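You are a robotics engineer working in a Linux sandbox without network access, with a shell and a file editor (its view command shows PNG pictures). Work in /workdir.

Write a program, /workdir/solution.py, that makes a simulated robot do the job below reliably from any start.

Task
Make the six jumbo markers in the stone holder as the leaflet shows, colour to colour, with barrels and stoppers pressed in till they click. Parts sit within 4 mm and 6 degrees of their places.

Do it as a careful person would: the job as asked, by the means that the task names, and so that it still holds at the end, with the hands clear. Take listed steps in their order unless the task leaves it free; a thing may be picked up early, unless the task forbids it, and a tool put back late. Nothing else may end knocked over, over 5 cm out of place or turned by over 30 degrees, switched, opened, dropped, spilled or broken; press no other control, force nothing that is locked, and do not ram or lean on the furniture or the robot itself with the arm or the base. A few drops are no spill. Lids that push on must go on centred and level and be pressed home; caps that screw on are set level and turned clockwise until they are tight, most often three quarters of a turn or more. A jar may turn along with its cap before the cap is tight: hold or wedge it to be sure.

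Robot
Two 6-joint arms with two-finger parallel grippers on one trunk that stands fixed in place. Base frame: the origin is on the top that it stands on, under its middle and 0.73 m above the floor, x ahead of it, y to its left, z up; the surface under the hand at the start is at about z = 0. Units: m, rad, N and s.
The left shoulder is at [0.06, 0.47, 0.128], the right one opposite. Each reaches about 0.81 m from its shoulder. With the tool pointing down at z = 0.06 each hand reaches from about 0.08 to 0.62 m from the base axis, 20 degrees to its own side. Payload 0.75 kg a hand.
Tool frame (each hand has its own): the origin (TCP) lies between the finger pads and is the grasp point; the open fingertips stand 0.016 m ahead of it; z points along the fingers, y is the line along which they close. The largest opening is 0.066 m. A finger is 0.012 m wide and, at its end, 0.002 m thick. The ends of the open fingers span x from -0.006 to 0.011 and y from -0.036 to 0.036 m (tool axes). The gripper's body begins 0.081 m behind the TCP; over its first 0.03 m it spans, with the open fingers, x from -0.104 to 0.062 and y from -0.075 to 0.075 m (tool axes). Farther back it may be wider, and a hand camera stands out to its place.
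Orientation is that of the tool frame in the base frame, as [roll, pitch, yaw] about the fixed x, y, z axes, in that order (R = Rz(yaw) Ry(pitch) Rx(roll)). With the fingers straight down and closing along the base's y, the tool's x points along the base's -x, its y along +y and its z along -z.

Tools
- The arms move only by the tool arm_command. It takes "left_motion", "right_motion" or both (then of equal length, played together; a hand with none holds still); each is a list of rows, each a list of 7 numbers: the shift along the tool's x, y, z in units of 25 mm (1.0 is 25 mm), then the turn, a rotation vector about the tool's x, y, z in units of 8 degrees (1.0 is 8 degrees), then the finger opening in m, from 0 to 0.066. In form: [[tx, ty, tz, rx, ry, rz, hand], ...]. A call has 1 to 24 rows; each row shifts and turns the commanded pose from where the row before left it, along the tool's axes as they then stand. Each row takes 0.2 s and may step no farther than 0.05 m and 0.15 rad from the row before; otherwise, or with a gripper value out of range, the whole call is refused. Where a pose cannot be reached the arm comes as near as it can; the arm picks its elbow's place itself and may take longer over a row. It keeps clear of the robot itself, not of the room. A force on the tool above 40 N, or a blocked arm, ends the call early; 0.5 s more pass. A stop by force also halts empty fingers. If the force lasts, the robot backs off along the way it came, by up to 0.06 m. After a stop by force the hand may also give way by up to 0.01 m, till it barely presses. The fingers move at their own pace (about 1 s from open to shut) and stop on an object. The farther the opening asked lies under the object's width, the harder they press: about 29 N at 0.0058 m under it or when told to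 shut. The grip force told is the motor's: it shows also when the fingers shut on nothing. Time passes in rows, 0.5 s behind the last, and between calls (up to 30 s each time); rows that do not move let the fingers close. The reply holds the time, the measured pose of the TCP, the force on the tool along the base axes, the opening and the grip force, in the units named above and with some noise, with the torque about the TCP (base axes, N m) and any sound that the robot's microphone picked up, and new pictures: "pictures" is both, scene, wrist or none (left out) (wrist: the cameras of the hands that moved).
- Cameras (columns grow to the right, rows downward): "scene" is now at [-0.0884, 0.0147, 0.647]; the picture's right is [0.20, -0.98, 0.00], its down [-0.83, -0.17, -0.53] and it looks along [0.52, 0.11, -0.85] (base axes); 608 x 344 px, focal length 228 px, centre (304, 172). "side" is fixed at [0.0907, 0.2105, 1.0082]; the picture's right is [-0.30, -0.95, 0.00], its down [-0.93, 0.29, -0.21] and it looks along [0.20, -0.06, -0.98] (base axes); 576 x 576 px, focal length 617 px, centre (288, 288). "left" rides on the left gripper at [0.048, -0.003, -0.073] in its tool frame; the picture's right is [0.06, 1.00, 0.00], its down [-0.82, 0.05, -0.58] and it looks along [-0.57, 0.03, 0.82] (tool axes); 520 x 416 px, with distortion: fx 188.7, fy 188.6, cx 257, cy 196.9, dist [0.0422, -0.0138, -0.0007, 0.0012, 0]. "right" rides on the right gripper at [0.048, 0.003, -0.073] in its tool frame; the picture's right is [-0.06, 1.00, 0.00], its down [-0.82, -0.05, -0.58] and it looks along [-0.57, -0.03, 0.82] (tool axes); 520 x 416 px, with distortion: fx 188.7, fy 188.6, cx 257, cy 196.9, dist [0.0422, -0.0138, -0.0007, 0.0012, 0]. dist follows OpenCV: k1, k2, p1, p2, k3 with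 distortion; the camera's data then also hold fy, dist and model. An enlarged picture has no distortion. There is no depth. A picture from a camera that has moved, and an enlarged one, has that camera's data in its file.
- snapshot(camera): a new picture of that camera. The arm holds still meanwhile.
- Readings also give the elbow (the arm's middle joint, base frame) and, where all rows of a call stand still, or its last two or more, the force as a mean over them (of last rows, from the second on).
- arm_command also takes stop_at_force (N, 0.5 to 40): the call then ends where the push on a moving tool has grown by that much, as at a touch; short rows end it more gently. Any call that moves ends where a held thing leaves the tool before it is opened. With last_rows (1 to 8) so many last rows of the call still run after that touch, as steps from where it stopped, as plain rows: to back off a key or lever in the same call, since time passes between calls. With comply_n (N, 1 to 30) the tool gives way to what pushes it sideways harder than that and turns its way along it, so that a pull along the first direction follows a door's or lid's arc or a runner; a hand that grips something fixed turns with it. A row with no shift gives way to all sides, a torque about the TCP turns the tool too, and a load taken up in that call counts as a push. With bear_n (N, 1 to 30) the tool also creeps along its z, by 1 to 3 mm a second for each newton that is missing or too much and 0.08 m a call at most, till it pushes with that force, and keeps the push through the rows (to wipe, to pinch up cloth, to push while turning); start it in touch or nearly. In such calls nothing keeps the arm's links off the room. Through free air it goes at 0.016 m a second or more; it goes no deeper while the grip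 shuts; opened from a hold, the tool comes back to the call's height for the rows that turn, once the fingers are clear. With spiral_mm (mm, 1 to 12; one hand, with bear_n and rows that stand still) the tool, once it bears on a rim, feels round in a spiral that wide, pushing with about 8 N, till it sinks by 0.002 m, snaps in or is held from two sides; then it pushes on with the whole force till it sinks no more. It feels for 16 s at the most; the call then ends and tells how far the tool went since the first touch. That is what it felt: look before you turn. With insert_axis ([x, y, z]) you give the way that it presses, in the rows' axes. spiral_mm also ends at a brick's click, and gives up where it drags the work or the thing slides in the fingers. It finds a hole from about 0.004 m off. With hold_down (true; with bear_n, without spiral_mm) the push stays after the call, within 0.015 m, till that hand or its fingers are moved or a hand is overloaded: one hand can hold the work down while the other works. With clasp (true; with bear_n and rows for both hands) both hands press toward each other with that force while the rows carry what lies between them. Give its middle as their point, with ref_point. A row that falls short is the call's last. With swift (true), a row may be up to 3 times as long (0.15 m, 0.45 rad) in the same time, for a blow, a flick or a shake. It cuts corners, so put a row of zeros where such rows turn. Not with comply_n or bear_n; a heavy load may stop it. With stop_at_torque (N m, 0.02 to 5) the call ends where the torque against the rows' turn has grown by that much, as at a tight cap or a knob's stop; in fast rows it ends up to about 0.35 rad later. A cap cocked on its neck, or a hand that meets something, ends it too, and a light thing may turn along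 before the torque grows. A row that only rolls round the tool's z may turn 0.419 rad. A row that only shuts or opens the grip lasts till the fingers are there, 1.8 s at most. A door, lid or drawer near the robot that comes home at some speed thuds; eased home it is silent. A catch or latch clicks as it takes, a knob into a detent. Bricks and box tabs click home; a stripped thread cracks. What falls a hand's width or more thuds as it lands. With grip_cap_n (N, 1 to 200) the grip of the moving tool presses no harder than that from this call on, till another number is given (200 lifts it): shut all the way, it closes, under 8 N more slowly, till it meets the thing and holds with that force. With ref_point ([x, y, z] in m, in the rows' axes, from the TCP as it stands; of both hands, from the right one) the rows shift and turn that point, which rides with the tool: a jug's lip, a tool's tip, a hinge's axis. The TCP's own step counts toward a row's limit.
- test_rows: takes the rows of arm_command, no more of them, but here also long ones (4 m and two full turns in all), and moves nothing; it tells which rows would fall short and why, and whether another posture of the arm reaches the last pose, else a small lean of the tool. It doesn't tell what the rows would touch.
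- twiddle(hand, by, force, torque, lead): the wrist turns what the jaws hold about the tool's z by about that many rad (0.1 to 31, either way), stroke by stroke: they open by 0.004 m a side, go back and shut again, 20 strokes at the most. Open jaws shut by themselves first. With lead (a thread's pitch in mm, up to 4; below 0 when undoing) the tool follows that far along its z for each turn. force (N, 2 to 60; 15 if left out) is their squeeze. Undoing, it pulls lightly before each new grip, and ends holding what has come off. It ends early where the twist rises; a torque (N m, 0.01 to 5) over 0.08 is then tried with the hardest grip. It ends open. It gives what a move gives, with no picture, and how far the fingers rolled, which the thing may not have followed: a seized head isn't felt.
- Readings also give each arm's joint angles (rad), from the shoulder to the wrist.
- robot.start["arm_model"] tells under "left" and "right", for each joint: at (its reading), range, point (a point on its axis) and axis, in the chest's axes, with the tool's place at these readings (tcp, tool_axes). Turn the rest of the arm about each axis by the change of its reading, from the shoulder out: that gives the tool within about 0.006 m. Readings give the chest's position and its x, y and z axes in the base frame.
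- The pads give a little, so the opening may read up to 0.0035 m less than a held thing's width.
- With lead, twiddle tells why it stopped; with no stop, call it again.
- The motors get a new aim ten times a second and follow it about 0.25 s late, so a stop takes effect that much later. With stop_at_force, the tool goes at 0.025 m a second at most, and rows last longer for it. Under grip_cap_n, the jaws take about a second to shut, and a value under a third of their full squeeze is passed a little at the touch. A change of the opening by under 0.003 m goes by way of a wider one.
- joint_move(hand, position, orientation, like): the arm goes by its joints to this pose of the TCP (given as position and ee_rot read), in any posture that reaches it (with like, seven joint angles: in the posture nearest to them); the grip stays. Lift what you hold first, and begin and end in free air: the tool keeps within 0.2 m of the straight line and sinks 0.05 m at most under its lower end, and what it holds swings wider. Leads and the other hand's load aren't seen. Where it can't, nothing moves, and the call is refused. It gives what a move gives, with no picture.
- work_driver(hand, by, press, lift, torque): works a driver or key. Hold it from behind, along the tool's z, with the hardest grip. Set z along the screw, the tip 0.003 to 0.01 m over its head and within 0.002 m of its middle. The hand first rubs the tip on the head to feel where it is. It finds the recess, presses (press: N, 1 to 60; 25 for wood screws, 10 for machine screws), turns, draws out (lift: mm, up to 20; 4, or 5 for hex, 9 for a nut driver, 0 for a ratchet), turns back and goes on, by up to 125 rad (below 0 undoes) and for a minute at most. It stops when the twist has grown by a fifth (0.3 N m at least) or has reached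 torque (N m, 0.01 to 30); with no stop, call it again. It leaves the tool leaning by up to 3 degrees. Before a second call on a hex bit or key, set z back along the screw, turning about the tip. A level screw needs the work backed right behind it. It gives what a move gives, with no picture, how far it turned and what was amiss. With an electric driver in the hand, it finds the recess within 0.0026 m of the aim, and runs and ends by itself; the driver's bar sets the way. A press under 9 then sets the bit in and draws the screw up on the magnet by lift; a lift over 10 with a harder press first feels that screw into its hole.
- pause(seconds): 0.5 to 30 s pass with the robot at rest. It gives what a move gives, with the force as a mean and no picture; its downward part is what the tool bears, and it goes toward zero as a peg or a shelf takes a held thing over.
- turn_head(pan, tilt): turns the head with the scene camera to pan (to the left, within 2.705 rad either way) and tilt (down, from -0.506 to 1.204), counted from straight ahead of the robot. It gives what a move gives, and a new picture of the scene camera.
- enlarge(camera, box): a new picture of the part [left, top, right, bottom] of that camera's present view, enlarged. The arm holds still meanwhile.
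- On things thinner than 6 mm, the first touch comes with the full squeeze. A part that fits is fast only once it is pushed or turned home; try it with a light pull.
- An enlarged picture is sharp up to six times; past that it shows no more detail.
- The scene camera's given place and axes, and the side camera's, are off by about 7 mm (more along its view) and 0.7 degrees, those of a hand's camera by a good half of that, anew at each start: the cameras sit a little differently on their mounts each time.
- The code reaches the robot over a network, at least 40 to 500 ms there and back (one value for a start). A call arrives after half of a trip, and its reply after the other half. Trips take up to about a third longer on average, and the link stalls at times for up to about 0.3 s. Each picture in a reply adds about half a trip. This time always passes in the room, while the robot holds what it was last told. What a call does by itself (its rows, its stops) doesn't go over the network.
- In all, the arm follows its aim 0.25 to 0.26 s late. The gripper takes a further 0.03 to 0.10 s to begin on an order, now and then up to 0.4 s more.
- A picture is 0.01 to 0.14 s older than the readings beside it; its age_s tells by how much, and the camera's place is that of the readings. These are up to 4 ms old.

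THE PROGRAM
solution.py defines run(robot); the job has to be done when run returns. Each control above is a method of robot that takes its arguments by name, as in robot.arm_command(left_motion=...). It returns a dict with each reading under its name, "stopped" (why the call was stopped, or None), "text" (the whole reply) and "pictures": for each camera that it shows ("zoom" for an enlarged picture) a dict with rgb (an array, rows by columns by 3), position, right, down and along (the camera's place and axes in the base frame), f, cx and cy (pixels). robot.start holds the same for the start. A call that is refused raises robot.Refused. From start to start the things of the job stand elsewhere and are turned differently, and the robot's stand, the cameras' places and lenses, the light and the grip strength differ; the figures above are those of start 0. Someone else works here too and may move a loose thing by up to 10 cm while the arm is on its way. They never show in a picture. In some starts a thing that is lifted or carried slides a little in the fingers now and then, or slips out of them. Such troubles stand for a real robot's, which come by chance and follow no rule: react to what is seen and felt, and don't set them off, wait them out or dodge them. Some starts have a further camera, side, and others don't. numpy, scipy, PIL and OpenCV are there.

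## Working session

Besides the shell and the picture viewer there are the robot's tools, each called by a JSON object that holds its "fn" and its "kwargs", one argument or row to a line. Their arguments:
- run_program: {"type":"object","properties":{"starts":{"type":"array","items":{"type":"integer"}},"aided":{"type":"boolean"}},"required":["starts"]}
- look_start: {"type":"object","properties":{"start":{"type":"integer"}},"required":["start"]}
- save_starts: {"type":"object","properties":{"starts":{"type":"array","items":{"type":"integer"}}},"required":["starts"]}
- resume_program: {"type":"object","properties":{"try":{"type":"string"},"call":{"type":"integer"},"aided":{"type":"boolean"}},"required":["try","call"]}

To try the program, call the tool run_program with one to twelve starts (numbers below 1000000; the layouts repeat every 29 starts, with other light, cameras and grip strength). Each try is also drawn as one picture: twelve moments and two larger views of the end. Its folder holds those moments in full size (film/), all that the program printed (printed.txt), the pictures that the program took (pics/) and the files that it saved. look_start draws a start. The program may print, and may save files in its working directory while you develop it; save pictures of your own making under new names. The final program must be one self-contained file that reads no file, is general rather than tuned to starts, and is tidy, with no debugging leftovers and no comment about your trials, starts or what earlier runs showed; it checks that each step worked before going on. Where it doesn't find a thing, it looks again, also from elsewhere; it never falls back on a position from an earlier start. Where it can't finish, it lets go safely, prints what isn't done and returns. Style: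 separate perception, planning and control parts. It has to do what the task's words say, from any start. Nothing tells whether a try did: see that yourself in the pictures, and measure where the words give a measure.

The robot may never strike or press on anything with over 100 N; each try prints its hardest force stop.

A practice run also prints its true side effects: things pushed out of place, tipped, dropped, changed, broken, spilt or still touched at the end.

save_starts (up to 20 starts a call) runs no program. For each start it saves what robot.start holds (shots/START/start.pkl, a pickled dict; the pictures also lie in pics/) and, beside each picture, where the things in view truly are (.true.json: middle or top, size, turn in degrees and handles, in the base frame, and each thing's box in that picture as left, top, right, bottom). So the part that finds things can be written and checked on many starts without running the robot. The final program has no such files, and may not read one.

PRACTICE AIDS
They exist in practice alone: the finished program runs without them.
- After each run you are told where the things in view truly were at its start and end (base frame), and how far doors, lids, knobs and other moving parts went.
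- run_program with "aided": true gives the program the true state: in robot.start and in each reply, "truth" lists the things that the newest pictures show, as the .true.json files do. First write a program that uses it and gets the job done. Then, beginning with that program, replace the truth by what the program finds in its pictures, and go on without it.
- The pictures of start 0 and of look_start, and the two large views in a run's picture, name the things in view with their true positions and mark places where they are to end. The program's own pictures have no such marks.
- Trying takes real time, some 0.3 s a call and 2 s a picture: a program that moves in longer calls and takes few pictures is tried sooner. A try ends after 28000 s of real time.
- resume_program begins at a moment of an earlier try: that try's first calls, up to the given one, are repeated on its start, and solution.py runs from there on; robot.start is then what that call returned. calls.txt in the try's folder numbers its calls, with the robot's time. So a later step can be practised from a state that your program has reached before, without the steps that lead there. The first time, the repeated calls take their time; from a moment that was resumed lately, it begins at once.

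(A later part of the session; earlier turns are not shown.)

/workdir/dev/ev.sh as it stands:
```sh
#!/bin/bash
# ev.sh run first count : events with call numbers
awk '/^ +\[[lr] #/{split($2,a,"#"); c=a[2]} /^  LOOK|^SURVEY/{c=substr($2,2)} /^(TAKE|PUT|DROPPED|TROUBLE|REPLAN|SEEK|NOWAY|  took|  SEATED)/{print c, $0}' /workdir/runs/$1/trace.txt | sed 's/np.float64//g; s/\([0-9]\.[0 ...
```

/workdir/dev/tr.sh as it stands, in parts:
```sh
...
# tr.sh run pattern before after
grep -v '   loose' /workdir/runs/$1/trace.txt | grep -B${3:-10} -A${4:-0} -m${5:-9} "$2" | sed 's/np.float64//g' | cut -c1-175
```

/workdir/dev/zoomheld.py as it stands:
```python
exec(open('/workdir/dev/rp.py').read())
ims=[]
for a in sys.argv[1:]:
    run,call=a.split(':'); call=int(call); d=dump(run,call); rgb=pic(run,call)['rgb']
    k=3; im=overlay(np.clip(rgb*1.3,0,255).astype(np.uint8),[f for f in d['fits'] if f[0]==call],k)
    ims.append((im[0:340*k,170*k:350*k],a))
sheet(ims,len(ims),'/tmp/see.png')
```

```bash
cd /workdir; cat src/d2_eye.py; cat src/f_arm.py
```

```text
# ======================================================================================
# Perception: a hand's camera
# ======================================================================================

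class Eye:
    """Takes a hand's pictures and knows where its camera sits in the grip's frame."""

    def __init__(self, robot, side):
        self.robot, self.side, self.mount = robot, side, None

    def enlarged(self, zoom, top=0.0):
        raw = self.robot.start["pictures"][self.side]
        height, width = np.array(raw["rgb"].shape[:2]) / zoom
        box = [raw["cx"] - width / 2, top * height, raw["cx"] + width / 2, (top + 1) * height]
        return View(self.robot.enlarge(camera=self.side, box=[float(x) for x in box])["pictures"]["zoom"])

    def calibrate(self, grip, opening):
        """Find the camera's place from the open fingertips; return whether they showed clearly."""
        view = self.enlarged(2.2, 0.4)
        fit = fit_mount(view, grip.inverse() @ view.stated, opening)
        self.mount = fit.camera
        shown_fit("mount", view, fit, self.mount.p * 1000)  # DEV
        return fit.share() > 0.75

    def look(self, world, grip, opening, zoom=1.8):
        view = self.enlarged(zoom)
        mask_fingers(view, self.mount, opening)
        return CloseLook(world, view, self.mount, grip)


class CloseLook:
    """What one picture from a hand's camera tells about the hand, the part in it and the things before it."""

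    def __init__(self, world, view, mount, grip):
        self.world, self.view, self.mount = world, view, mount
        self.camera = grip @ mount
        self.held = []      # the shape in the fingers, with its pose in the grip's frame
        self.located = 0.0  # how surely a block has told where the camera is, from 0 to 1

    @property
    def grip(self):
        return self.camera @ self.mount.inverse()

    def hiding(self, camera):
        return [(shape, camera @ self.mount.inverse() @ in_hand) for shape, in_hand in self.held]

    def block_outline(self, block, camera, but=None):
        things = [thing for thing in self.world.with_parts(block) if thing is not but]
        return world_outline(self.view, camera, self.world, things, self.hiding(camera))

    def locate(self, block, span, but=None):
        """Find the camera's true pose from a block that is within span of where it should show."""
        def outline_from(camera):
            return self.block_outline(block, camera, but)

        def plausible(fit):
            jump = self.grip.inverse() @ fit.camera @ self.mount.inverse()
            return norm(jump.p) < span + 0.003 and norm(rotvec_of(jump.R)) < 0.05 + 5 * span

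        shifts = lattice((span, span / 12), (span, span / 12), (span / 2, span / 6))
        shift, _ = best_shift(self.view, self.camera, outline_from(self.camera), shifts)
        fits = [fit_camera(self.view, start, outline_from, (span / 2, span), (12, 8, 5, 3, 2, 2),
                           prior=self.camera, play=block.leaning)
                for start in [self.camera] + [self.camera.shifted(-shift)] * bool(norm(shift) > 0.002)]
        fit = max(fits, key=lambda fit: fit.worth() - 1000 * (not plausible(fit)))
        shown_fit("locate " + block.name, self.view, fit, (fit.camera.p - self.camera.p) * 1000, np.degrees(rotvec_of(fit.camera.R @ self.camera.R.T)), int(plausible(fit)))  # DEV
        if plausible(fit) and fit.share() > 0.45 and fit.count() > 20 + 750 * span:
            self.camera, self.located = fit.camera, min(fit.count() / 200, 1.0)
        return self.located > 0

    def should_show(self, block):
        return len(self.block_outline(block, self.camera)) > 120

    def fit_near(self, part, pose, span, slack, foot=None):
        """Fit a part whose top is within span of this pose's. With a foot, it stands in a hole and leans about that point."""
        def shown(outline):
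            return visible(self.view, self.camera, self.world, outline, part, self.hiding(self.camera))

        outline = part_outline(self.view, self.camera, part, pose)
        outline = outline[shown(outline) & (outline.points[:, 2] > pose.p[2] - 0.03)]
        shift, _ = best_shift(self.view, self.camera, outline, lattice((span, 0.001), (span, 0.001), (0.002, 0.002)), 0.0015)
        if foot is None:
            pivot, moved = pose(part.shape.tip / 2), pose.shifted(shift)
        else:
            pivot, moved = foot, pose.turned(turn_onto(pose.p - foot, pose.p + shift - foot), foot)
        fits = [fit_part(self.view, self.camera, part, start, slack, pivot, shown) for start in (pose, moved)]
        return max(fits, key=lambda entry: entry[1].count())

    def fit_standing(self, part, pose, span):
        if part.hole is None:
            return self.fit_near(part, pose, span, (0.003, 0.003, 0.002, 0.01, 0.01, 0.1))
        foot = part.block.hole(part.hole, part.block.rim - FOOT)
        return self.fit_near(part, pose, span, (0.0006, 0.0006, 0.0002, 0.02, 0.02, 0.001), foot)

    def measure(self, part, span, least_share=0.45):
        """The true pose of a part that is within span of where it is thought to be, or None if it does not show there."""
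        found, fit = self.fit_standing(part, part.pose, span)
        shown_fit("measure " + part.name, self.view, fit, (found.p - part.pose.p) * 1000, found.axis)  # DEV
        return found if fit.share() > least_share and fit.count() > 20 else None

    def rested(self, shape, pose):
        """A small loose part's pose, moved along the line of sight toward the height at which it would rest.

        With sheen on its edges, its size in the picture tells only roughly how far off it is.
        """
        middle, rest = pose(shape.tip / 2), self.world.resting_height(shape, pose)
        height = rest + np.interp(middle[2] - rest, (-0.005, 0.008, 0.02, 1.0), (-0.0022, 0.0036, 0.02, 1.0))
        return pose.shifted(at_height(self.camera.p, middle, height) - middle)

    def shows_bore(self, host):
        """Whether nothing stands out of a cap or barrel."""
        _, fit = self.fit_standing(host, host.pose, 0.004)
        rim = fit.matched[fit.outline.kinds == DARK]
        note("  bore", host.name, rim.sum(), len(rim))  # DEV
        return rim.sum() > 0.6 * len(rim) + 2

    def measure_held(self, part, in_hand, settled):
        """A held part's pose in the grip's frame, or None if it does not show.

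        It may have slid or swung between the pads, and a stopper may have stood on its head. The last pose only
        gives way to a clearly better one, the more so once it is settled: right over its hole, the part is hard
        to tell from what it goes into.
        """
        view, mount = self.view, self.mount

        def shown(outline):
            lost = against_own_paint(self.camera.p, outline.moved(self.grip), self.world.located(), 0.001)
            return view.shows(mount, outline.points) & ~(lost & settled)

        def fitted(pose, slack=(0.003, 0.001, 0.003, 0.01, 0.03 if part.shape is STOPPER else 0.06, 0.01)):
            return fit_part(view, mount, part, pose, slack, PINCH, shown)

        def worth(pose, fit):
            between_pads = norm(np.cross(pose.p - PINCH, pose.axis)) < part.shape.radius + 0.002
            return fit.worth() - 25 * norm(np.cross(pose.axis, in_hand.axis)) - 1000 * (not between_pads)

        def swung(angle):
            pose = in_hand.turned(turn([0.0, angle, 0.0]), PINCH)
            outline = part_outline(view, mount, part, pose)
            along = np.column_stack([np.cross([0.0, 1.0, 0.0], pose.axis), [0.0, 1.0, 0.0], pose.axis])
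            shifts = lattice((0.006, 0.001), (0.0, 1.0), (0.016, 0.001)) @ along.T
            shift, score = best_shift(view, mount, outline[shown(outline)], shifts, 0.001)
            return score, pose.shifted(shift)

        pose, fit = fitted(in_hand, (1e-5, 1e-4)) if settled else fitted(in_hand)
        shown_fit("held kept " + part.name, view, fit, pose.p * 1000, np.degrees(slant_of(pose)), pose(part.shape.tip) * 1000)  # DEV
        if fit.share() < (0.55 if settled else 0.85):
            bands = list(np.radians(np.arange(-50, 55, 3)).reshape(7, -1))
            bands += [np.radians(np.arange(165, 196, 5))] * (part.shape is STOPPER and not settled)
            tries = [fitted(max(map(swung, band), key=lambda entry: entry[0])[1]) for band in bands]
            moved, moved_fit = fitted(max(tries, key=lambda entry: worth(*entry))[0])
            shown_fit("held moved " + part.name, view, moved_fit, moved.p * 1000, np.degrees(slant_of(moved)), moved(part.shape.tip) * 1000)  # DEV
            if worth(moved, moved_fit) > worth(pose, fit) + 6:
                pose, fit = moved, moved_fit
        if fit.merit() < 0.35:
            return None
        self.held = [(part.shape, pose)]
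        silhouette = cv2.convexHull(view.pixels(mount, fit.outline.points).astype(np.int32))
        cv2.fillConvexPoly(view.paints[part.colour], silhouette, 0.0)  # so that it is not taken for its cap or barrel
        return pose

    def shows_core(self, barrel):
        """Whether a barrel holds its core: the core's top is lighter than the wall above it, an empty bore darker."""
        pose = self.measure(barrel, 0.004) or barrel.pose
        eye, mouth = pose.inverse()(self.camera.p), lattice((0.0056, 0.0004), (0.0056, 0.0004), (0.0, 1.0))
        mouth = mouth[norm(mouth, axis=1) < 0.0056]
        off_axis = norm((mouth + (mouth - eye) * (FITTED_TOP[BARREL] - FITTED_TOP[CORE]) / eye[2]) * LEVEL, axis=1)
        light = self.view.lookup(self.view.value, self.view.pixels(self.camera, pose(mouth)))
        top, wall = light[off_axis < 0.0055], light[(off_axis > 0.0072) & (off_axis < 0.0105)]
        note("  core?", len(top), len(wall), np.median(top) / np.median(wall))  # DEV
        return min(len(top), len(wall)) > 10 and bool(np.median(top) > 0.9 * np.median(wall))

    def search_seats(self, part, seats):
        """The pose of a part that stands in one of these seats, perhaps high and leaning, with its block and hole."""
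        def fitted(seat, depth):
            mouth = seat.pose(part.shape.tip + seat.depth * UP)
            pose = seat.pose.shifted((seat.depth - depth) * seat.pose.axis)
            slack = (0.0006, 0.0006, 0.002, 0.1, 0.1, 0.001)
            return (*self.fit_near(part, pose, 0.15 * part.shape.length, slack, mouth), seat)

        pose, fit, seat = max((fitted(seat, depth) for seat in seats for depth in np.arange(seat.depth, 0.0, -0.003)),
                              key=lambda entry: entry[1].merit())
        shown_fit("in seat " + part.name, self.view, fit, (pose.p - seat.pose.p) * 1000, pose.axis, seat.hole)  # DEV
        return (pose, seat.block, seat.hole) if fit.merit() > 0.6 else (None, None, None)

    def search(self, part, near=None):
        return Survey(self.world, self.view, self.camera).find_loose(part, near)


# ======================================================================================
# Control: one arm
# ======================================================================================

FULLY_OPEN = 0.066
TOUCH = 6.0  # N: a growth of the force that the joints' friction does not explain


def line(a, b, stride):
    """Poses from a (left out) to b, no farther apart than one row may step."""
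    rotation = rotvec_of(b.R @ a.R.T)
    count = int(max(1, np.ceil(norm(b.p - a.p) / stride), np.ceil(norm(rotation) / 0.14)))
    return [Pose(a.p + share * (b.p - a.p), turn(share * rotation) @ a.R) for share in np.arange(1, count + 1) / count]


class Arm:
    """Moves one arm and keeps its readings."""

    def __init__(self, robot, side):
        self.robot, self.side = robot, side
        chest = Pose(robot.start["chest position"], np.transpose(robot.start["chest axes"]))
        self.linkage = Linkage(chest(np.array(robot.start["arm_model"][side]["point"][1])))
        self.sounds = []      # heard lately: a snap as a part clicks in, a pop as it comes undone
        self.read(robot.start)
        self.aim = self.tool  # where the rows have left the commanded pose
        self.asked_opening = FULLY_OPEN
        self.drag = 3.0       # the upward force that friction shows on the way down

    def read(self, reply):
        self.tool = Pose(reply[f"{self.side}_position"],
                         Rotation.from_euler("xyz", reply[f"{self.side}_ee_rot"]).as_matrix())
        self.force = np.array(reply[f"{self.side}_ft_force"])
        self.opening = reply[f"{self.side}_grip_width"]
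        self.sounds += re.findall(r"\b(snap|pop)\b", reply["text"])

    @property
    def clicked(self):
        return self.sounds[-1:] == ["snap"]

    @property
    def grip(self):
        return self.linkage.grip(self.tool)

    @property
    def push(self):
        """How hard the hand presses down on something."""
        return self.force[2] - self.drag

    def command(self, *aims, stride=0.045):
        """Lead the commanded pose through these tool poses."""
        rows = []
        for aim in aims:
            for pose in line(self.aim, aim, stride):
                step = self.aim.inverse() @ pose
                rows.append(np.r_[step.p / 0.025, rotvec_of(step.R) / np.radians(8), self.asked_opening].tolist())
                self.aim = pose
        for first in range(0, len(rows), 24):
            reply = self.robot.arm_command(**{f"{self.side}_motion": rows[first:first + 24]})
            self.read(reply)
            trace(self, rows, reply)  # DEV
            if reply["stopped"] or "out of reach" in reply["text"]:
                self.aim = self.tool
                raise Trouble(f"the {self.side} arm stopped: {reply['stopped'] or 'out of reach'}")

    def shift(self, by, stride=0.045):
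        self.command(self.aim.shifted(by), stride=stride)

    def set_opening(self, opening):
        if opening != self.asked_opening:
            self.asked_opening = float(min(opening, FULLY_OPEN))
            self.command(self.aim)

    def nudge(self, by, twist, about):
        """Shift the commanded pose, and turn it about this point of the grip's frame."""
        self.command(self.aim.turned(turn(twist), self.tool(about)).shifted(by))

    def lead(self):
        """The commanded pose, with its height counted from the measured one."""
        return self.aim.shifted(-self.tool.p * UP)

    def relax(self, lead):
        """Gently stop pressing, so that the hand does not jump when the fingers open: go back to the lead before the touch."""
        self.command(lead.shifted(self.tool.p * UP), stride=0.004)

    def follow(self, legs):
        """Go along a route, coming to rest after each leg so that no corner is cut."""
        for leg in legs:
            tools = self.linkage.tool(leg)
            self.command(*(tools[i] for i in range(1, len(tools.p))))

    def lower(self, goal, point, tolerance, short=0.0):
        """Bring the grip down to its goal pose, steering so that this point of its frame comes out right.

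        The joints' friction keeps the path straight only while they turn one way, so a miss is
        mended by rising and coming down again. A touch may end the way so far short of the goal.
        """
        for attempt in range(4):
            forces, lead = [], self.lead()
            for _ in range(16):
                miss = goal(point) - self.grip(point)
                sideways, height = miss * LEVEL, -miss[2]
                if height < 0.0012:
                    break
                twist = rotvec_of(goal.R @ self.grip.R.T)
                gain = 0.5 if norm(sideways) < 0.001 else 0.9
                lead = self.lead() if self.push < 1.0 else lead
                self.nudge(gain * sideways - np.clip(0.55 * height, 0.002, 0.02) * UP,
                           twist * (height > 0.012 and norm(twist) > 0.012), point)
                if self.push > TOUCH:
                    if not short or (self.grip(point) - goal(point))[2] > short:
                        raise Trouble(f"the {self.side} hand met something on its way down")
                    return self.relax(lead)
                forces.append(self.force[2])
            if len(forces) > 2:
                self.drag = max(np.median(forces[-3:]), 2.0)
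            note("  lowered", attempt, miss * 1000)  # DEV
            if norm(sideways) < tolerance * (1 + 0.25 * attempt) or attempt == 3:
                return
            self.shift(0.024 * UP + 0.5 * sideways)

    def touch_down(self, farthest, step, force):
        """Go down in steps till the hand presses with this force, then stop pressing."""
        lead = self.lead()
        for _ in range(round(farthest / step)):
            if self.push > force:
                break
            lead = self.lead() if self.push < 1.0 else lead
            self.shift(-step * UP)
        self.relax(lead)

    def draw_up(self, height):
        """Rise on a straight line. As the joints' friction changes sides, the hand would swing toward the shoulder."""
        start = self.tool.p
        self.shift(0.003 * unit((start - self.linkage.shoulder) * LEVEL) + 0.014 * UP)
        for _ in range(8):
            if self.tool.p[2] > start[2] + height:
                break
            self.shift(0.7 * (start - self.tool.p) * LEVEL + 0.012 * UP)
```

```bash
cd /workdir; dev/ev.sh 028_start2044 760 70
```

```text
775 SEATED green stopper [ 19.52 1.47 151.31] [0.01 0. 1. ]
775 TAKE blue stopper right 7.2 [ 0.44 -0.17 0.01] [-1. 0.08 0. ]
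793 took blue stopper [-3.33 -0.27 12.62] 110.35 [-0.94 0. 0.35]
793 PUT blue stopper right 0.3 [0.31 0.05 0.01]
814 TAKE blue stopper left 2.0 [0.31 0.05 0.01] [0.71 0.71 0. ]
832 took blue stopper [-5.55 0.28 8.5 ] 48.85 [-0.75 -0.01 -0.66]
832 PUT blue stopper left 2.9 final
861 REPLAN put
861 PUT blue stopper left 5.2 final
882 REPLAN put
882 PUT blue stopper left 5.5 final
912 REPLAN put
912 PUT blue stopper left 2.7 final
939 REPLAN put
939 PUT blue stopper left 1.2 [0.37 0.04 0.02]
961 TAKE blue stopper left 0.2 [0.37 0.04 0.02] [0. 0. 1.]
977 took blue stopper [-1.27 -0.27 9.26] 26.04 [-0.44 -0. -0.9 ]
977 PUT blue stopper left 0.2 final
999 SEATED blue stopper [ 60.91 1.95 152. ] [-0. 0.01 1. ]
999 TAKE purple stopper right 6.2 [ 0.12 -0.14 0.01] [1. 0.05 0. ]
1016 took purple stopper [-8.83 0.46 15.53] 109.97 [-0.94 -0. 0.34]
1016 PUT purple stopper right 0.2 [0.31 0.05 0.01]
1036 TAKE purple stopper left 2.1 [0.31 0.05 0.01] [0.71 0.71 0. ]
1056 took purple stopper [-4.66 -1.26 11.09] 48.53 [-0.75 -0.01 -0.66]
1056 PUT purple stopper left 1.4 final
1086 REPLAN put
1086 PUT purple stopper left 2.2 final
1108 REPLAN put
1108 PUT purple stopper left 1.9 final
1136 REPLAN put
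1136 PUT purple stopper left 3.3 final
1147 REPLAN put
1147 PUT purple stopper left 0.0 [0.4 0.15 0.01]
1171 TAKE purple stopper left 6.9 [0.4 0.15 0.01] [ 0.71 -0.71 0. ]
1186 took purple stopper [-3.42 -1.18 12.85] 89.78 [-1. -0. -0.]
1186 PUT purple stopper left 0.4 [0.39 0.15 0.01]
1206 TAKE purple stopper left 4.4 [0.39 0.15 0.01] [-0.71 -0.71 0. ]
1221 took purple stopper [-5.03 -0.13 9.77] 54.82 [-0.82 -0.06 -0.58]
1221 PUT purple stopper left 3.8 final
1257 SEATED purple stopper [105.94 0.55 153.15] [0.01 0. 1. ]
1257 TAKE purple stopper left 0.4 [0.08 0.25 0.15] [-0.01 0. 1. ]
1274 took purple stopper [-1.53 -0.19 7.47] 25.89 [-0.44 -0.01 -0.9 ]
1278 PUT purple stopper left 0.5 final
1307 SEATED purple stopper [103.58 -2.04 151.64] [ 0.01 -0.02 1. ]
```

```bash
cd /workdir; awk '/#832/{p=1} p{print} /#940/{exit}' runs/028_start2044/trace.txt | grep -v '   loose' | sed 's/np.float64//g' | cut -c1-170 | grep -v '^ *\[[lr] #' | head -120
```

```text
  took blue stopper [-5.55  0.28  8.5 ] 48.85422446835883 [-0.75 -0.01 -0.66]
PUT blue stopper left 2.9 final
  LOOK #837 left span 0.016
    held kept blue stopper 50 0.81 [-5.04  0.17  6.62] 48.67 [10.73  0.07 20.48]
    held moved blue stopper 50 0.81 [-5.02  0.21  6.57] 48.64 [10.74  0.06 20.45]
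    locate holder 445 0.75 [ 3.15 -5.36 -1.63] [-0.12  1.01 -0.92] 1
  offset left [ 2.12  7.81 -2.26] [ 3.49  0.72 -1.38]
  LOOK #840 left span 0.006
    held kept blue stopper 50 0.81 [-4.99  0.16  6.52] 48.69 [10.79  0.07 20.38]
    held moved blue stopper 51 0.82 [-4.99  0.15  6.53] 48.67 [10.78  0.07 20.4 ]
    locate holder 300 0.88 [ 0.35  1.48 -1.05] [-0.27 -0.2  -0.06] 1
  offset left [ 2.44  9.28 -3.14] [ 3.32  0.61 -1.11]
    measure blue barrel 105 1.0 [ 1.45 -2.56 -0.2 ] [ 0.01 -0.    1.  ]
  lowered 0 [0.39 0.4  0.31]
  LOOK #845 left span 0.006
    held kept blue stopper 52 0.84 [-4.99  0.15  6.52] 48.69 [10.79  0.07 20.38]
    locate holder 379 0.87 [-0.2   0.17  0.59] [ 0.05 -0.03  0.1 ] 1
  offset left [ 2.36  9.38 -2.62] [ 3.25  0.66 -1.17]
    measure blue barrel 124 0.96 [ 0.52 -0.14 -0.16] [ 0.01 -0.    1.  ]
  lowered 0 [-0.86 -0.2  -0.17]
  lowered 1 [-0.44  0.83  0.08]
  depth -1.4 push 0.0 tip [ 0.46 -0.83  1.42] top [ 0.46 -0.67  1.42]
  depth 0.0 push 3.3 tip [ 0.56 -1.39 -0.04] top [ 0.57 -1.1  -0.05]
  depth 0.2 push 6.9 tip [ 0.52 -1.8  -0.21] top [ 0.59 -1.43 -0.21]
REPLAN put
PUT blue stopper left 5.2 final
  LOOK #864 left span 0.016
    held kept blue stopper 49 0.79 [-5.03  0.26  6.65] 48.36 [10.67  0.04 20.61]
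    held moved blue stopper 49 0.79 [-5.    0.34  6.65] 48.16 [10.64  0.02 20.66]
    locate holder 448 0.82 [ 3.77 -1.84  0.01] [ 0.1   0.84 -0.77] 1
  offset left [ 4.24  8.67 -2.01] [ 3.73  0.56 -1.19]
  LOOK #867 left span 0.006
    held kept blue stopper 51 0.82 [-4.96  0.17  6.43] 48.76 [10.83  0.08 20.27]
    held moved blue stopper 52 0.84 [-4.97  0.13  6.45] 48.73 [10.82  0.09 20.3 ]
    locate holder 310 0.92 [-0.52  0.53 -1.33] [-0.28 -0.1  -0.28] 1
  offset left [ 3.41  9.37 -3.09] [ 3.78  0.38 -0.83]
    measure blue barrel 103 1.0 [-0.19 -0.5  -0.04] [0.02 0.   1.  ]
  lowered 0 [ 1.18 -0.28  0.86]
  LOOK #872 left span 0.006
    held kept blue stopper 52 0.84 [-4.96  0.16  6.43] 48.76 [10.83  0.08 20.28]
    locate holder 371 0.86 [-0.43  0.51 -0.07] [0.02 0.04 0.41] 1
  offset left [ 3.45  9.55 -3.14] [ 3.49  0.37 -1.13]
    measure blue barrel 123 0.95 [ 0.98  0.58 -0.02] [0.02 0.   1.  ]
  lowered 0 [-0.01 -0.48 -0.6 ]
  depth -2.1 push -1.1 tip [0.04 0.49 2.1 ] top [-0.06  0.47  2.1 ]
  depth -0.2 push 0.6 tip [-0.65  0.42  0.22] top [-0.75  0.45  0.22]
  depth 0.2 push 4.5 tip [-0.18 -0.63 -0.24] top [-0.25 -0.48 -0.24]
  depth 0.6 push 8.2 tip [-0.01 -2.01 -0.57] top [-0.02 -1.63 -0.57]
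REPLAN put
PUT blue stopper left 5.5 final
  LOOK #887 left span 0.016
    held kept blue stopper 33 0.52 [-8.52  0.18 15.65] 53.77 [ 8.42 -0.04 28.06]
    held moved blue stopper 33 0.51 [-8.52  0.18 15.68] 53.55 [ 8.37 -0.06 28.16]
    locate holder 426 0.84 [ 2.62 -1.55 -0.4 ] [ 0.68 -0.04 -0.45] 1
  offset left [7.85 8.09 2.09] [-1.45 -1.18 -0.7 ]
  LOOK #890 left span 0.006
    held kept blue stopper 41 0.61 [-8.65  0.29 15.87] 55.47 [ 8.65  0.17 27.77]
    held moved blue stopper 41 0.61 [-8.65  0.26 15.85] 55.54 [ 8.67  0.18 27.73]
    locate holder 360 0.78 [0.69 0.51 0.26] [ 0.01  0.02 -0.16] 1
  offset left [8.38 8.44 2.32] [-1.32 -1.16 -0.61]
    measure blue barrel 98 1.0 [-2.41  0.89  0.08] [-0.01 -0.01  1.  ]
  lowered 0 [ 1.73  0.4  -0.11]
  LOOK #895 left span 0.006
    held kept blue stopper 40 0.62 [-8.65  0.29 15.87] 55.47 [ 8.65  0.17 27.77]
    locate holder 269 0.7 [ 0.26 -2.32  0.63] [-0.08 -0.11  0.02] 1
  offset left [8.66 6.13 3.15] [-1.35 -1.29 -0.59]
    measure blue barrel 90 0.87 [ 0.3  -0.99  0.17] [-0.01 -0.02  1.  ]
  lowered 0 [ 0.12  0.81 -0.1 ]
  lowered 1 [-0.21  0.43 -0.96]
  depth -2.5 push -0.7 tip [ 0.19 -0.46  2.46] top [ 0.26 -0.49  2.46]
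  depth 0.1 push -0.4 tip [ 0.22  0.31 -0.06] top [ 0.3   0.26 -0.06]
  depth 1.8 push 2.8 tip [ 0.66 -0.17 -1.76] top [ 0.67 -0.11 -1.76]
  depth 1.9 push 4.9 tip [ 0.36 -1.1  -1.91] top [ 0.29 -0.85 -1.91]
  depth 2.2 push 10.0 tip [-0.1  -0.98 -2.2 ] top [-0.29 -0.84 -2.2 ]
REPLAN put
PUT blue stopper left 2.7 final
  LOOK #914 left span 0.016
    held kept blue stopper 33 0.51 [-8.42  0.3  15.05] 57.15 [ 9.22  0.2  26.44]
    held moved blue stopper 34 0.52 [-8.41  0.27 15.03] 57.29 [ 9.26  0.22 26.38]
    locate holder 538 0.79 [ 5.62 -2.62  0.23] [0.72 0.43 0.98] 1
  offset left [5.84 4.16 4.61] [-0.94 -2.41 -2.18]
  LOOK #917 left span 0.006
    held kept blue stopper 34 0.52 [-8.47  0.41 15.17] 57.05 [ 9.15  0.27 26.59]
    held moved blue stopper 24 0.42 [-11.59   0.68  23.81] 83.91 [ 9.29  0.3  26.03]
    locate holder 362 0.86 [0.05 0.85 0.45] [-0.05 -0.   -0.08] 1
  offset left [5.95 4.92 5.03] [-0.86 -2.39 -2.18]
    measure blue barrel 95 0.98 [ 0.13  0.37 -0.11] [-0.01 -0.02  1.  ]
  lowered 0 [ 0.02  0.43 -0.96]
  LOOK #922 left span 0.006
    held kept blue stopper 37 0.57 [-8.47  0.41 15.17] 57.05 [ 9.15  0.27 26.59]
    locate holder 364 0.74 [ 1.08 -0.7  -0.14] [ 0.07 -0.1   0.62] 1
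  offset left [6.49 4.93 5.06] [-1.38 -2.5  -2.52]
    measure blue barrel 122 1.0 [0.58 0.55 0.09] [-0.   -0.01  1.  ]
  lowered 0 [0.27 1.59 0.55]
  lowered 1 [-0.14  0.21 -0.04]
  depth -1.5 push -0.7 tip [ 0.13 -0.23  1.54] top [0.28 0.15 1.55]
  depth 1.0 push 2.5 tip [-0.38 -0.31 -0.99] top [-0.22  0.14 -0.99]
  depth 1.3 push 7.9 tip [ 0.28 -0.48 -1.33] top [ 0.32  0.01 -1.33]
REPLAN put
PUT blue stopper left 1.2 [0.37 0.04 0.02]
```

```bash
cd /workdir; export OMP_NUM_THREADS=1 OPENBLAS_NUM_THREADS=1; python3 dev/zoomheld.py 028_start2044:837 028_start2044:845 028_start2044:872 028_start2044:887
```

```text
(no output)
```

View /tmp/see.png

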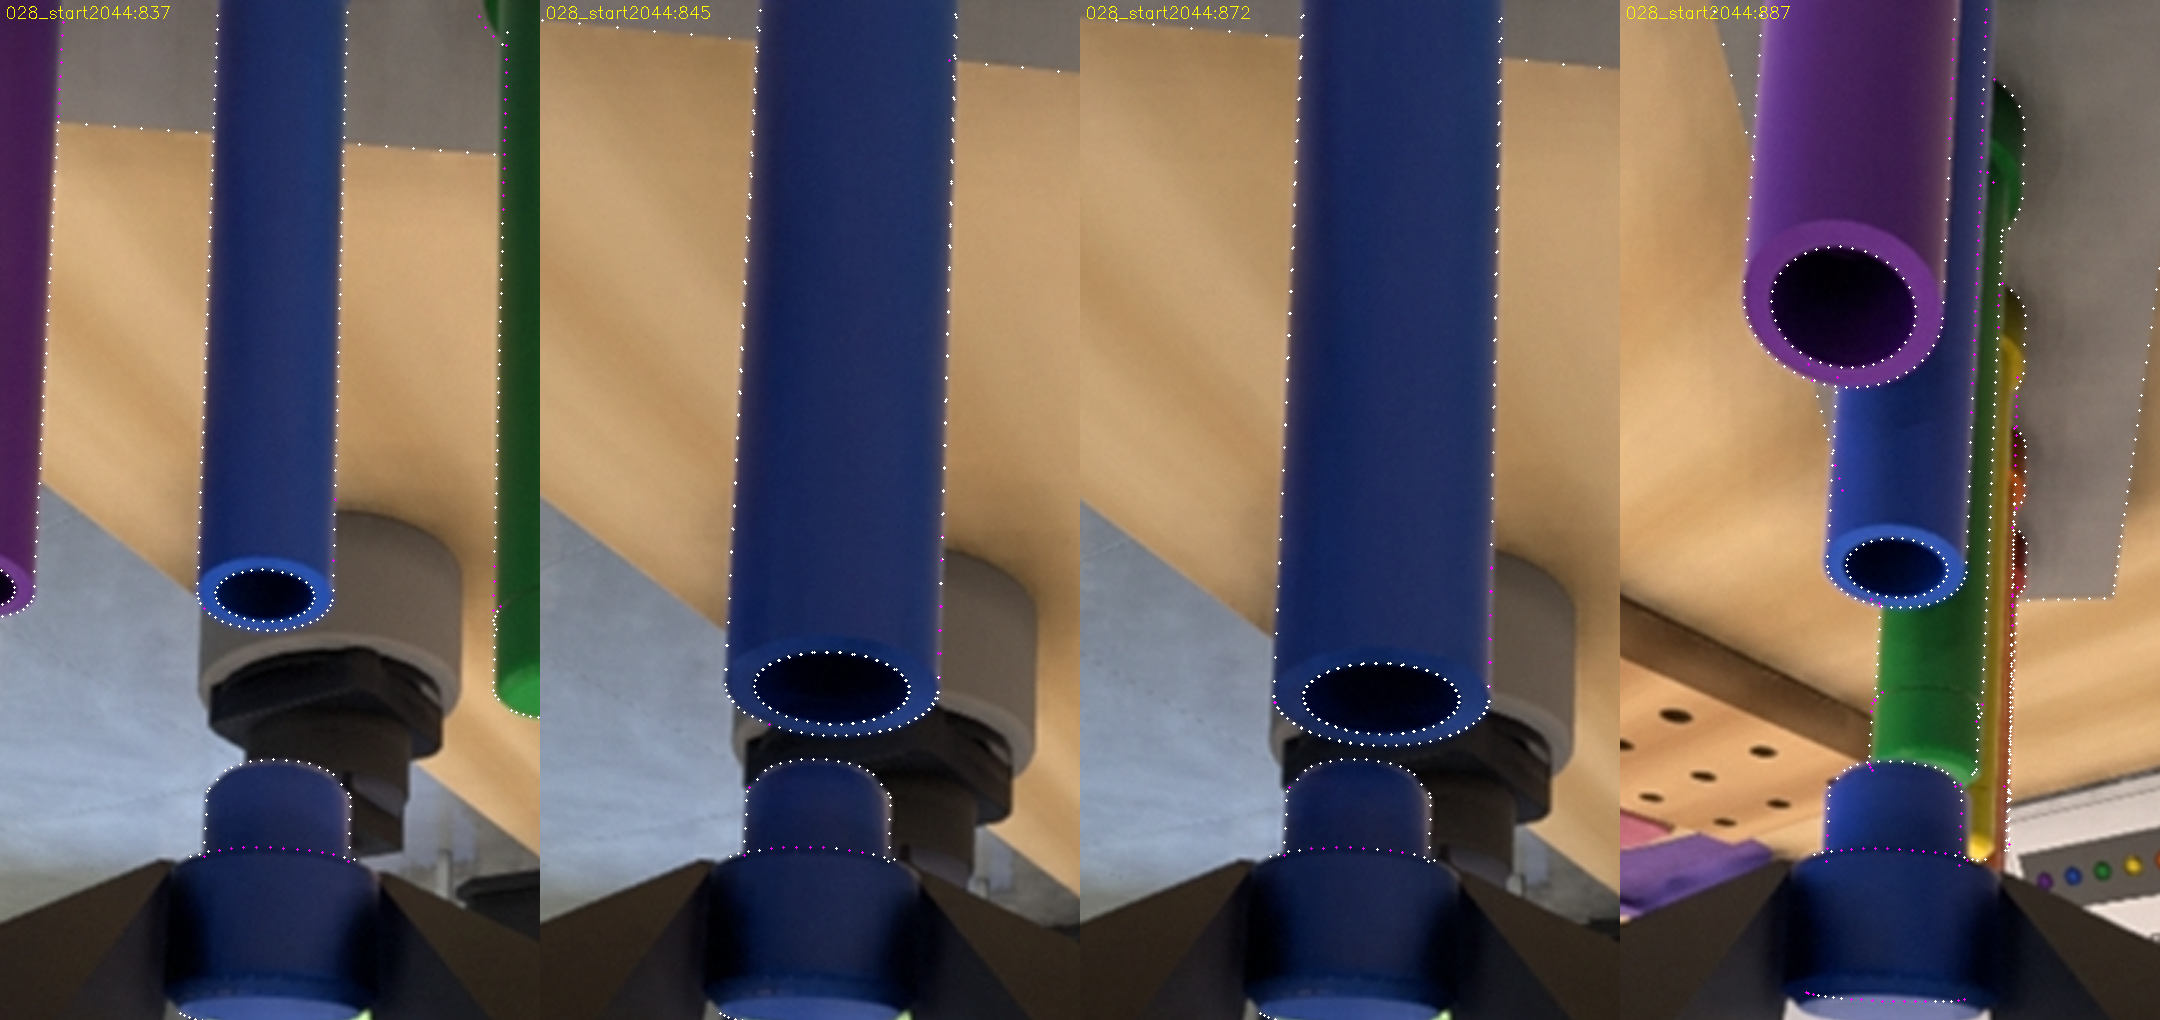

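```bash
cd /workdir; awk '/#1056/{p=1} p{print} /#1275/{exit}' runs/028_start2044/trace.txt | grep -v '   loose' | sed 's/np.float64//g' | cut -c1-130 | grep -v '^ *\[[lr] #' | grep -v 'offset left\|locate holder\|lowered\|measure purple barrel' | head -130
```

```text
  took purple stopper [-4.66 -1.26 11.09] 48.5392126708708 [-0.75 -0.01 -0.66]
PUT purple stopper left 1.4 final
  LOOK #1060 left span 0.016
    held kept purple stopper 58 0.87 [-2.38 -0.02  5.69] 49.48 [13.58 -0.17 19.33]
  LOOK #1063 left span 0.006
    held kept purple stopper 55 0.85 [-2.33  0.07  5.5 ] 49.28 [13.58 -0.26 19.2 ]
    held moved purple stopper 54 0.84 [-2.34  0.08  5.47] 49.39 [13.61 -0.26 19.13]
  LOOK #1069 left span 0.006
    held kept purple stopper 51 0.78 [-2.33  0.07  5.5 ] 49.28 [13.58 -0.25 19.2 ]
  depth -0.5 push 0.4 tip [-0.71 -0.33  0.47] top [-0.95 -0.16  0.47]
  depth -0.2 push 2.4 tip [-0.71 -0.9   0.2 ] top [-0.96 -0.59  0.2 ]
  depth -0.0 push 4.6 tip [-0.87 -1.67  0.04] top [-1.07 -1.22  0.03]
  depth 0.3 push 6.5 tip [-0.21 -2.03 -0.25] top [-0.37 -1.53 -0.26]
REPLAN put
PUT purple stopper left 2.2 final
  LOOK #1089 left span 0.016
    held kept purple stopper 57 0.85 [-2.53  0.29  6.07] 48.46 [13.19  0.13 20.  ]
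  LOOK #1092 left span 0.006
    held kept purple stopper 54 0.81 [-2.51  0.27  6.1 ] 48.2 [13.14  0.17 20.1 ]
    held moved purple stopper 54 0.81 [-2.51  0.26  6.11] 48.19 [13.14  0.18 20.11]
  LOOK #1097 left span 0.006
    held kept purple stopper 54 0.81 [-2.51  0.27  6.1 ] 48.2 [13.14  0.17 20.1 ]
  depth -1.6 push -0.7 tip [ 0.24 -0.31  1.55] top [ 0.14 -0.23  1.55]
  depth 0.1 push 2.3 tip [-0.39 -0.45 -0.14] top [-0.48 -0.33 -0.14]
  depth 0.3 push 5.6 tip [-0.12 -2.14 -0.28] top [-0.16 -1.79 -0.29]
  depth 0.4 push 8.8 tip [-0.43 -2.36 -0.38] top [-0.47 -2.   -0.38]
REPLAN put
PUT purple stopper left 1.9 final
  LOOK #1112 left span 0.016
    held kept purple stopper 58 0.84 [-2.9   0.11  7.11] 47.61 [12.61  0.05 21.27]
    held moved purple stopper 58 0.84 [-2.91  0.1   7.13] 47.59 [12.59  0.06 21.29]
  LOOK #1115 left span 0.006
    held kept purple stopper 39 0.64 [-1.91  0.03  4.37] 45.99 [13.19 -0.01 18.96]
    held moved purple stopper 40 0.66 [-1.9   0.02  4.34] 45.89 [13.18 -0.01 18.96]
  LOOK #1120 left span 0.006
    held kept purple stopper 37 0.61 [-1.91  0.03  4.37] 45.99 [13.2  -0.01 18.96]
  depth -1.5 push 0.0 tip [ 0.78 -0.53  1.55] top [ 0.77 -0.47  1.55]
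  depth -1.3 push 3.4 tip [ 0.72 -1.57  1.27] top [ 0.67 -1.39  1.27]
  depth -1.0 push 4.3 tip [ 0.2  -1.79  0.98] top [ 0.17 -1.51  0.98]
  depth -0.9 push 9.3 tip [-0.18 -2.03  0.89] top [-0.23 -1.72  0.89]
REPLAN put
PUT purple stopper left 3.3 final
  LOOK #1139 left span 0.016
    held kept purple stopper 58 0.84 [-2.89  0.13  7.2 ] 47.91 [12.7   0.1  21.27]
    held moved purple stopper 58 0.84 [-2.89  0.13  7.2 ] 48.0 [12.71  0.1  21.25]
  LOOK #1142 left span 0.006
    held kept purple stopper 42 0.58 [-5.96  0.35 15.85] 54.24 [11.08  0.18 28.12]
    held moved purple stopper 39 0.53 [-6.06  0.36 16.12] 54.53 [11.04  0.2  28.3 ]
  LOOK #1147 left span 0.006
    held kept purple stopper 37 0.51 [-5.96  0.36 15.85] 54.24 [11.08  0.18 28.12]
    held moved purple stopper 50 0.91 [-6.94  0.47 18.29] 88.22 [14.04 -0.02 18.94]
REPLAN put
PUT purple stopper left 0.0 [0.4  0.15 0.01]
  LOOK #1152 left span 0.016
    held kept purple stopper 47 0.85 [-7.06  0.44 18.6 ] 88.32 [13.93 -0.01 19.22]
  LOOK #1155 left span 0.016
    held kept purple stopper 47 0.85 [-7.1   0.42 18.75] 88.63 [13.89 -0.01 19.25]
TAKE purple stopper left 6.9 [0.4  0.15 0.01] [ 0.71 -0.71  0.  ]
  LOOK #1174 left span 0.016
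  found purple stopper 0.94 [0.94, 0.93, 0.92, 0.68, 0.56, 0.25]
  LOOK #1177 left span 0.006
    measure purple stopper 79 0.96 [ 0.44 -0.1  -0.39] [ 0.69 -0.73 -0.  ]
  eased [0. 0.] 7.4764334926022915 7.4764334926022915
  LOOK #1183 left span 0.006
    measure purple stopper 73 0.85 [ 0.68 -0.85 -0.66] [ 0.69 -0.72 -0.01]
  took purple stopper [-3.42 -1.18 12.85] 89.78721521430202 [-1. -0. -0.]
PUT purple stopper left 0.4 [0.39 0.15 0.01]
  LOOK #1189 left span 0.016
    held kept purple stopper 56 0.95 [-3.1   0.12 12.12] 87.54 [17.88  0.08 13.02]
  LOOK #1192 left span 0.016
    held kept purple stopper 57 0.97 [-3.1   0.11 12.05] 87.05 [17.87  0.03 13.13]
TAKE purple stopper left 4.4 [0.39 0.15 0.01] [-0.71 -0.71  0.  ]
  LOOK #1209 left span 0.016
  found purple stopper 0.91 [0.91, 0.91, 0.91, 0.74, 0.58, 0.23]
  LOOK #1212 left span 0.016
    measure purple stopper 76 0.84 [ 0.53  0.71 -0.88] [-0.7  -0.71 -0.01]
  eased [0.5 0.5] 5.746604901437515 2.0911123710489408
  LOOK #1217 left span 0.006
    measure purple stopper 87 0.89 [ 0.2   0.02 -0.92] [-0.71 -0.71 -0.03]
  took purple stopper [-5.03 -0.13  9.77] 54.82005402504686 [-0.82 -0.06 -0.58]
PUT purple stopper left 3.8 final
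  LOOK #1227 left span 0.016
    held kept purple stopper 50 0.79 [-5.03  0.33 10.39] 59.1 [12.99  0.49 21.17]
    held moved purple stopper 48 0.79 [-4.27  0.04  8.38] 54.85 [12.89  0.55 20.47]
  LOOK #1230 left span 0.006
    held kept purple stopper 44 0.71 [-5.04  0.23 10.47] 58.98 [12.95  0.52 21.29]
    held moved purple stopper 44 0.71 [-5.14  0.14 10.9 ] 57.72 [12.61  0.54 22.12]
  LOOK #1235 left span 0.006
    held kept purple stopper 45 0.75 [-5.04  0.23 10.47] 58.98 [12.95  0.52 21.29]
  depth -0.5 push 0.0 tip [0.5  0.44 0.53] top [0.45 0.36 0.53]
  depth 1.9 push 0.7 tip [-0.05 -0.28 -1.89] top [-0.06 -0.33 -1.89]
  depth 4.3 push -0.6 tip [-0.23 -1.   -4.29] top [-0.24 -1.06 -4.29]
  depth 7.6 push 1.3 tip [ 0.08 -0.72 -7.59] top [ 0.06 -0.76 -7.59]
  depth 8.7 push 5.9 tip [ 0.45 -0.14 -8.67] top [ 0.38 -0.18 -8.67]
  depth 8.8 push 10.7 tip [ 1.7   0.33 -8.8 ] top [ 1.5   0.25 -8.8 ]
  depth 9.0 push 17.2 tip [ 1.75  0.4  -8.99] top [ 1.5   0.34 -8.99]
  depth 9.2 push 24.1 tip [ 1.72  0.46 -9.18] top [ 1.49  0.36 -9.19]
  depth 8.9 push 5.6 tip [ 1.84  0.83 -8.86] top [ 1.6   0.65 -8.86]
  depth 9.0 push 9.7 tip [ 1.77  0.81 -8.95] top [ 1.5   0.67 -8.96]
  depth 9.1 push 18.2 tip [ 1.38  0.62 -9.11] top [ 1.02  0.46 -9.11]
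  depth 9.2 push 24.6 tip [ 0.74  0.11 -9.18] top [ 0.35 -0.08 -9.19]
  depth 8.9 push 8.4 tip [ 1.04  0.23 -8.88] top [ 0.67 -0.   -8.89]
  depth 9.0 push 12.7 tip [ 1.1  0.1 -9. ] top [ 0.77 -0.11 -9.01]
  depth 9.1 push 18.8 tip [ 1.2 -0.  -9.1] top [ 0.87 -0.21 -9.11]
  depth 9.1 push 26.9 tip [ 1.59 -0.1  -9.13] top [ 1.08 -0.29 -9.14]
  LOOK #1257 left span 0.006
    measure purple stopper 50 0.93 [-0.46  2.28  1.32] [-0.01  0.    1.  ]
  SEATED purple stopper [105.94   0.55 153.15] [0.01 0.   1.  ]
CLICKS purple stopper False
TAKE purple stopper left 0.4 [0.08 0.25 0.15] [-0.01  0.    1.  ]
  LOOK #1261 left span 0.016
    measure purple stopper 41 0.87 [-0.43  0.6   0.01] [-0.02  0.01  1.  ]
  LOOK #1264 left span 0.006
    measure purple stopper 44 0.9 [0.06 0.1  0.01] [-0.02  0.01  1.  ]
  LOOK #1270 left span 0.006
    measure purple stopper 47 0.92 [-0.01 -0.08  0.07] [-0.02  0.01  1.  ]
  took purple stopper [-1.53 -0.19  7.47] 25.89530286788197 [-0.44 -0.01 -0.9 ]
```

```bash
cd /workdir; dev/ev.sh 028_start2039 820 30; awk '/#880/{p=1} p{print} /#935/{exit}' runs/028_start2039/trace.txt | grep -v '   loose' | sed 's/np.float64//g' | cut -c1-130 | grep -v '^ *\[[lr] #' | grep -v 'offset left\|locate holder\|lowered\|measure purple barrel' | head -50
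```

```text
824 SEATED blue stopper [ 61.61 0.52 152.61] [0. 0. 1.]
824 TAKE purple stopper right 9.1 [ 0.3 -0.1 0.01] [-0.01 1. -0. ]
842 took purple stopper [ 6.35 1.26 14. ] -110.05 [0.94 0.05 0.34]
846 PUT purple stopper right 0.7 [ 0.1 -0.09 0.01]
873 TAKE purple stopper right 2.1 [ 0.1 -0.09 0.01] [-0.71 -0.71 0. ]
891 took purple stopper [-5.27 -0.15 9.23] 48.86 [-0.75 -0. -0.66]
891 PUT purple stopper right 1.7 final
898 REPLAN put
898 PUT purple stopper right 0.0 [ 0.18 -0.07 0.01]
905 REPLAN put
905 PUT purple stopper right 0.2 [0.1 0.15 0.01]
908 REPLAN put
908 PUT purple stopper right 0.0 [ 0.43 -0.13 0.01]
911 REPLAN put
911 PUT purple stopper right 0.0 [ 0.08 -0.16 0. ]
933 TAKE purple stopper right 7.3 [ 0.08 -0.16 0. ] [-0. -0. -1.]
936 TAKE purple stopper right 1.8 [ 0.08 -0.15 0.01] [ 0.49 0.87 -0.01]
951 took purple stopper [-7.07 -0.38 8.45] 48.17 [-0.75 -0.01 -0.67]
951 PUT purple stopper right 5.7 final
984 SEATED purple stopper [104.27 0.33 152.97] [-0. -0. 1.]
  LOOK #881 right span 0.006
    locate core rack 0 0.0 [0. 0. 0.] [0. 0. 0.] 1
    measure purple stopper 72 0.88 [ 0.06  0.82 -5.54] [-0.7  -0.71 -0.02]
  eased [0. 1.] 4.68455233761181 2.669291018556145
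  LOOK #886 right span 0.006
    locate core rack 0 0.0 [0. 0. 0.] [0. 0. 0.] 1
    measure purple stopper 87 0.89 [-0.43  0.87 -2.6 ] [-0.7  -0.71 -0.02]
  took purple stopper [-5.27 -0.15  9.23] 48.866730178205025 [-0.75 -0.   -0.66]
PUT purple stopper right 1.7 final
  LOOK #895 right span 0.016
    held kept purple stopper 34 0.5 [-10.59  -0.35  20.26] 55.69 [ 6.76 -0.19 32.1 ]
    held moved purple stopper 36 0.53 [-10.77  -0.58  20.85] 54.51 [ 6.33 -0.25 33.04]
  offset right [-4.54 -7.53 -0.18] [ 0.21 -0.1   6.66]
  LOOK #898 right span 0.006
    held kept purple stopper 36 0.51 [-10.89  -0.56  21.02] 56.92 [ 6.7  -0.16 32.48]
    held moved purple stopper 43 0.84 [-11.62  -0.45  22.61] 83.2 [ 9.22  0.29 25.1 ]
  offset right [-4.48 -8.41 -0.72] [0.43 0.01 6.6 ]
REPLAN put
PUT purple stopper right 0.0 [ 0.18 -0.07  0.01]
  LOOK #902 right span 0.016
    held kept purple stopper 43 0.84 [-11.77  -0.52  23.2 ] 84.23 [ 9.11  0.25 25.31]
    held moved purple stopper 43 0.84 [-11.63  -0.55  22.77] 83.15 [ 9.21  0.27 25.27]
  LOOK #905 right span 0.016
    held kept purple stopper 43 0.84 [-11.92  -0.57  23.53] 84.39 [ 8.97  0.25 25.58]
    held moved purple stopper 26 0.51 [-8.74 -0.42 31.08] 124.74 [ 8.5   0.39 19.12]
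REPLAN put
PUT purple stopper right 0.2 [0.1  0.15 0.01]
  LOOK #908 right span 0.016
    held kept purple stopper 22 0.49 [-6.83 -0.06 23.11] 121.38 [11.08  0.78 12.19]
    held moved purple stopper 36 0.71 [-11.29  -0.19  25.18] 100.44 [ 9.35  0.38 21.37]
REPLAN put
PUT purple stopper right 0.0 [ 0.43 -0.13  0.01]
  LOOK #911 right span 0.016
    held kept purple stopper 39 0.74 [-11.96  -0.07  26.76] 99.41 [ 8.75  0.27 23.32]
    held moved purple stopper 25 0.46 [-4.58  0.1  27.67] 136.56 [ 9.85  0.72 12.43]
REPLAN put
PUT purple stopper right 0.0 [ 0.08 -0.16  0.  ]
  LOOK #915 right span 0.016
    held kept purple stopper 28 0.52 [-4.43 -0.2  27.22] 136.46 [10.03  0.58 12.01]
    held moved purple stopper 26 0.48 [-3.9  -0.02 25.59] 136.36 [10.58  0.81 10.4 ]
  LOOK #918 right span 0.016
    held kept purple stopper 25 0.47 [-4.26 -0.27 26.75] 136.45 [10.2   0.61 11.54]
    held moved purple stopper 28 0.51 [-4.14 -0.29 26.58] 136.67 [10.26  0.62 11.32]
TAKE purple stopper right 7.3 [ 0.08 -0.16  0.  ] [-0. -0. -1.]
```

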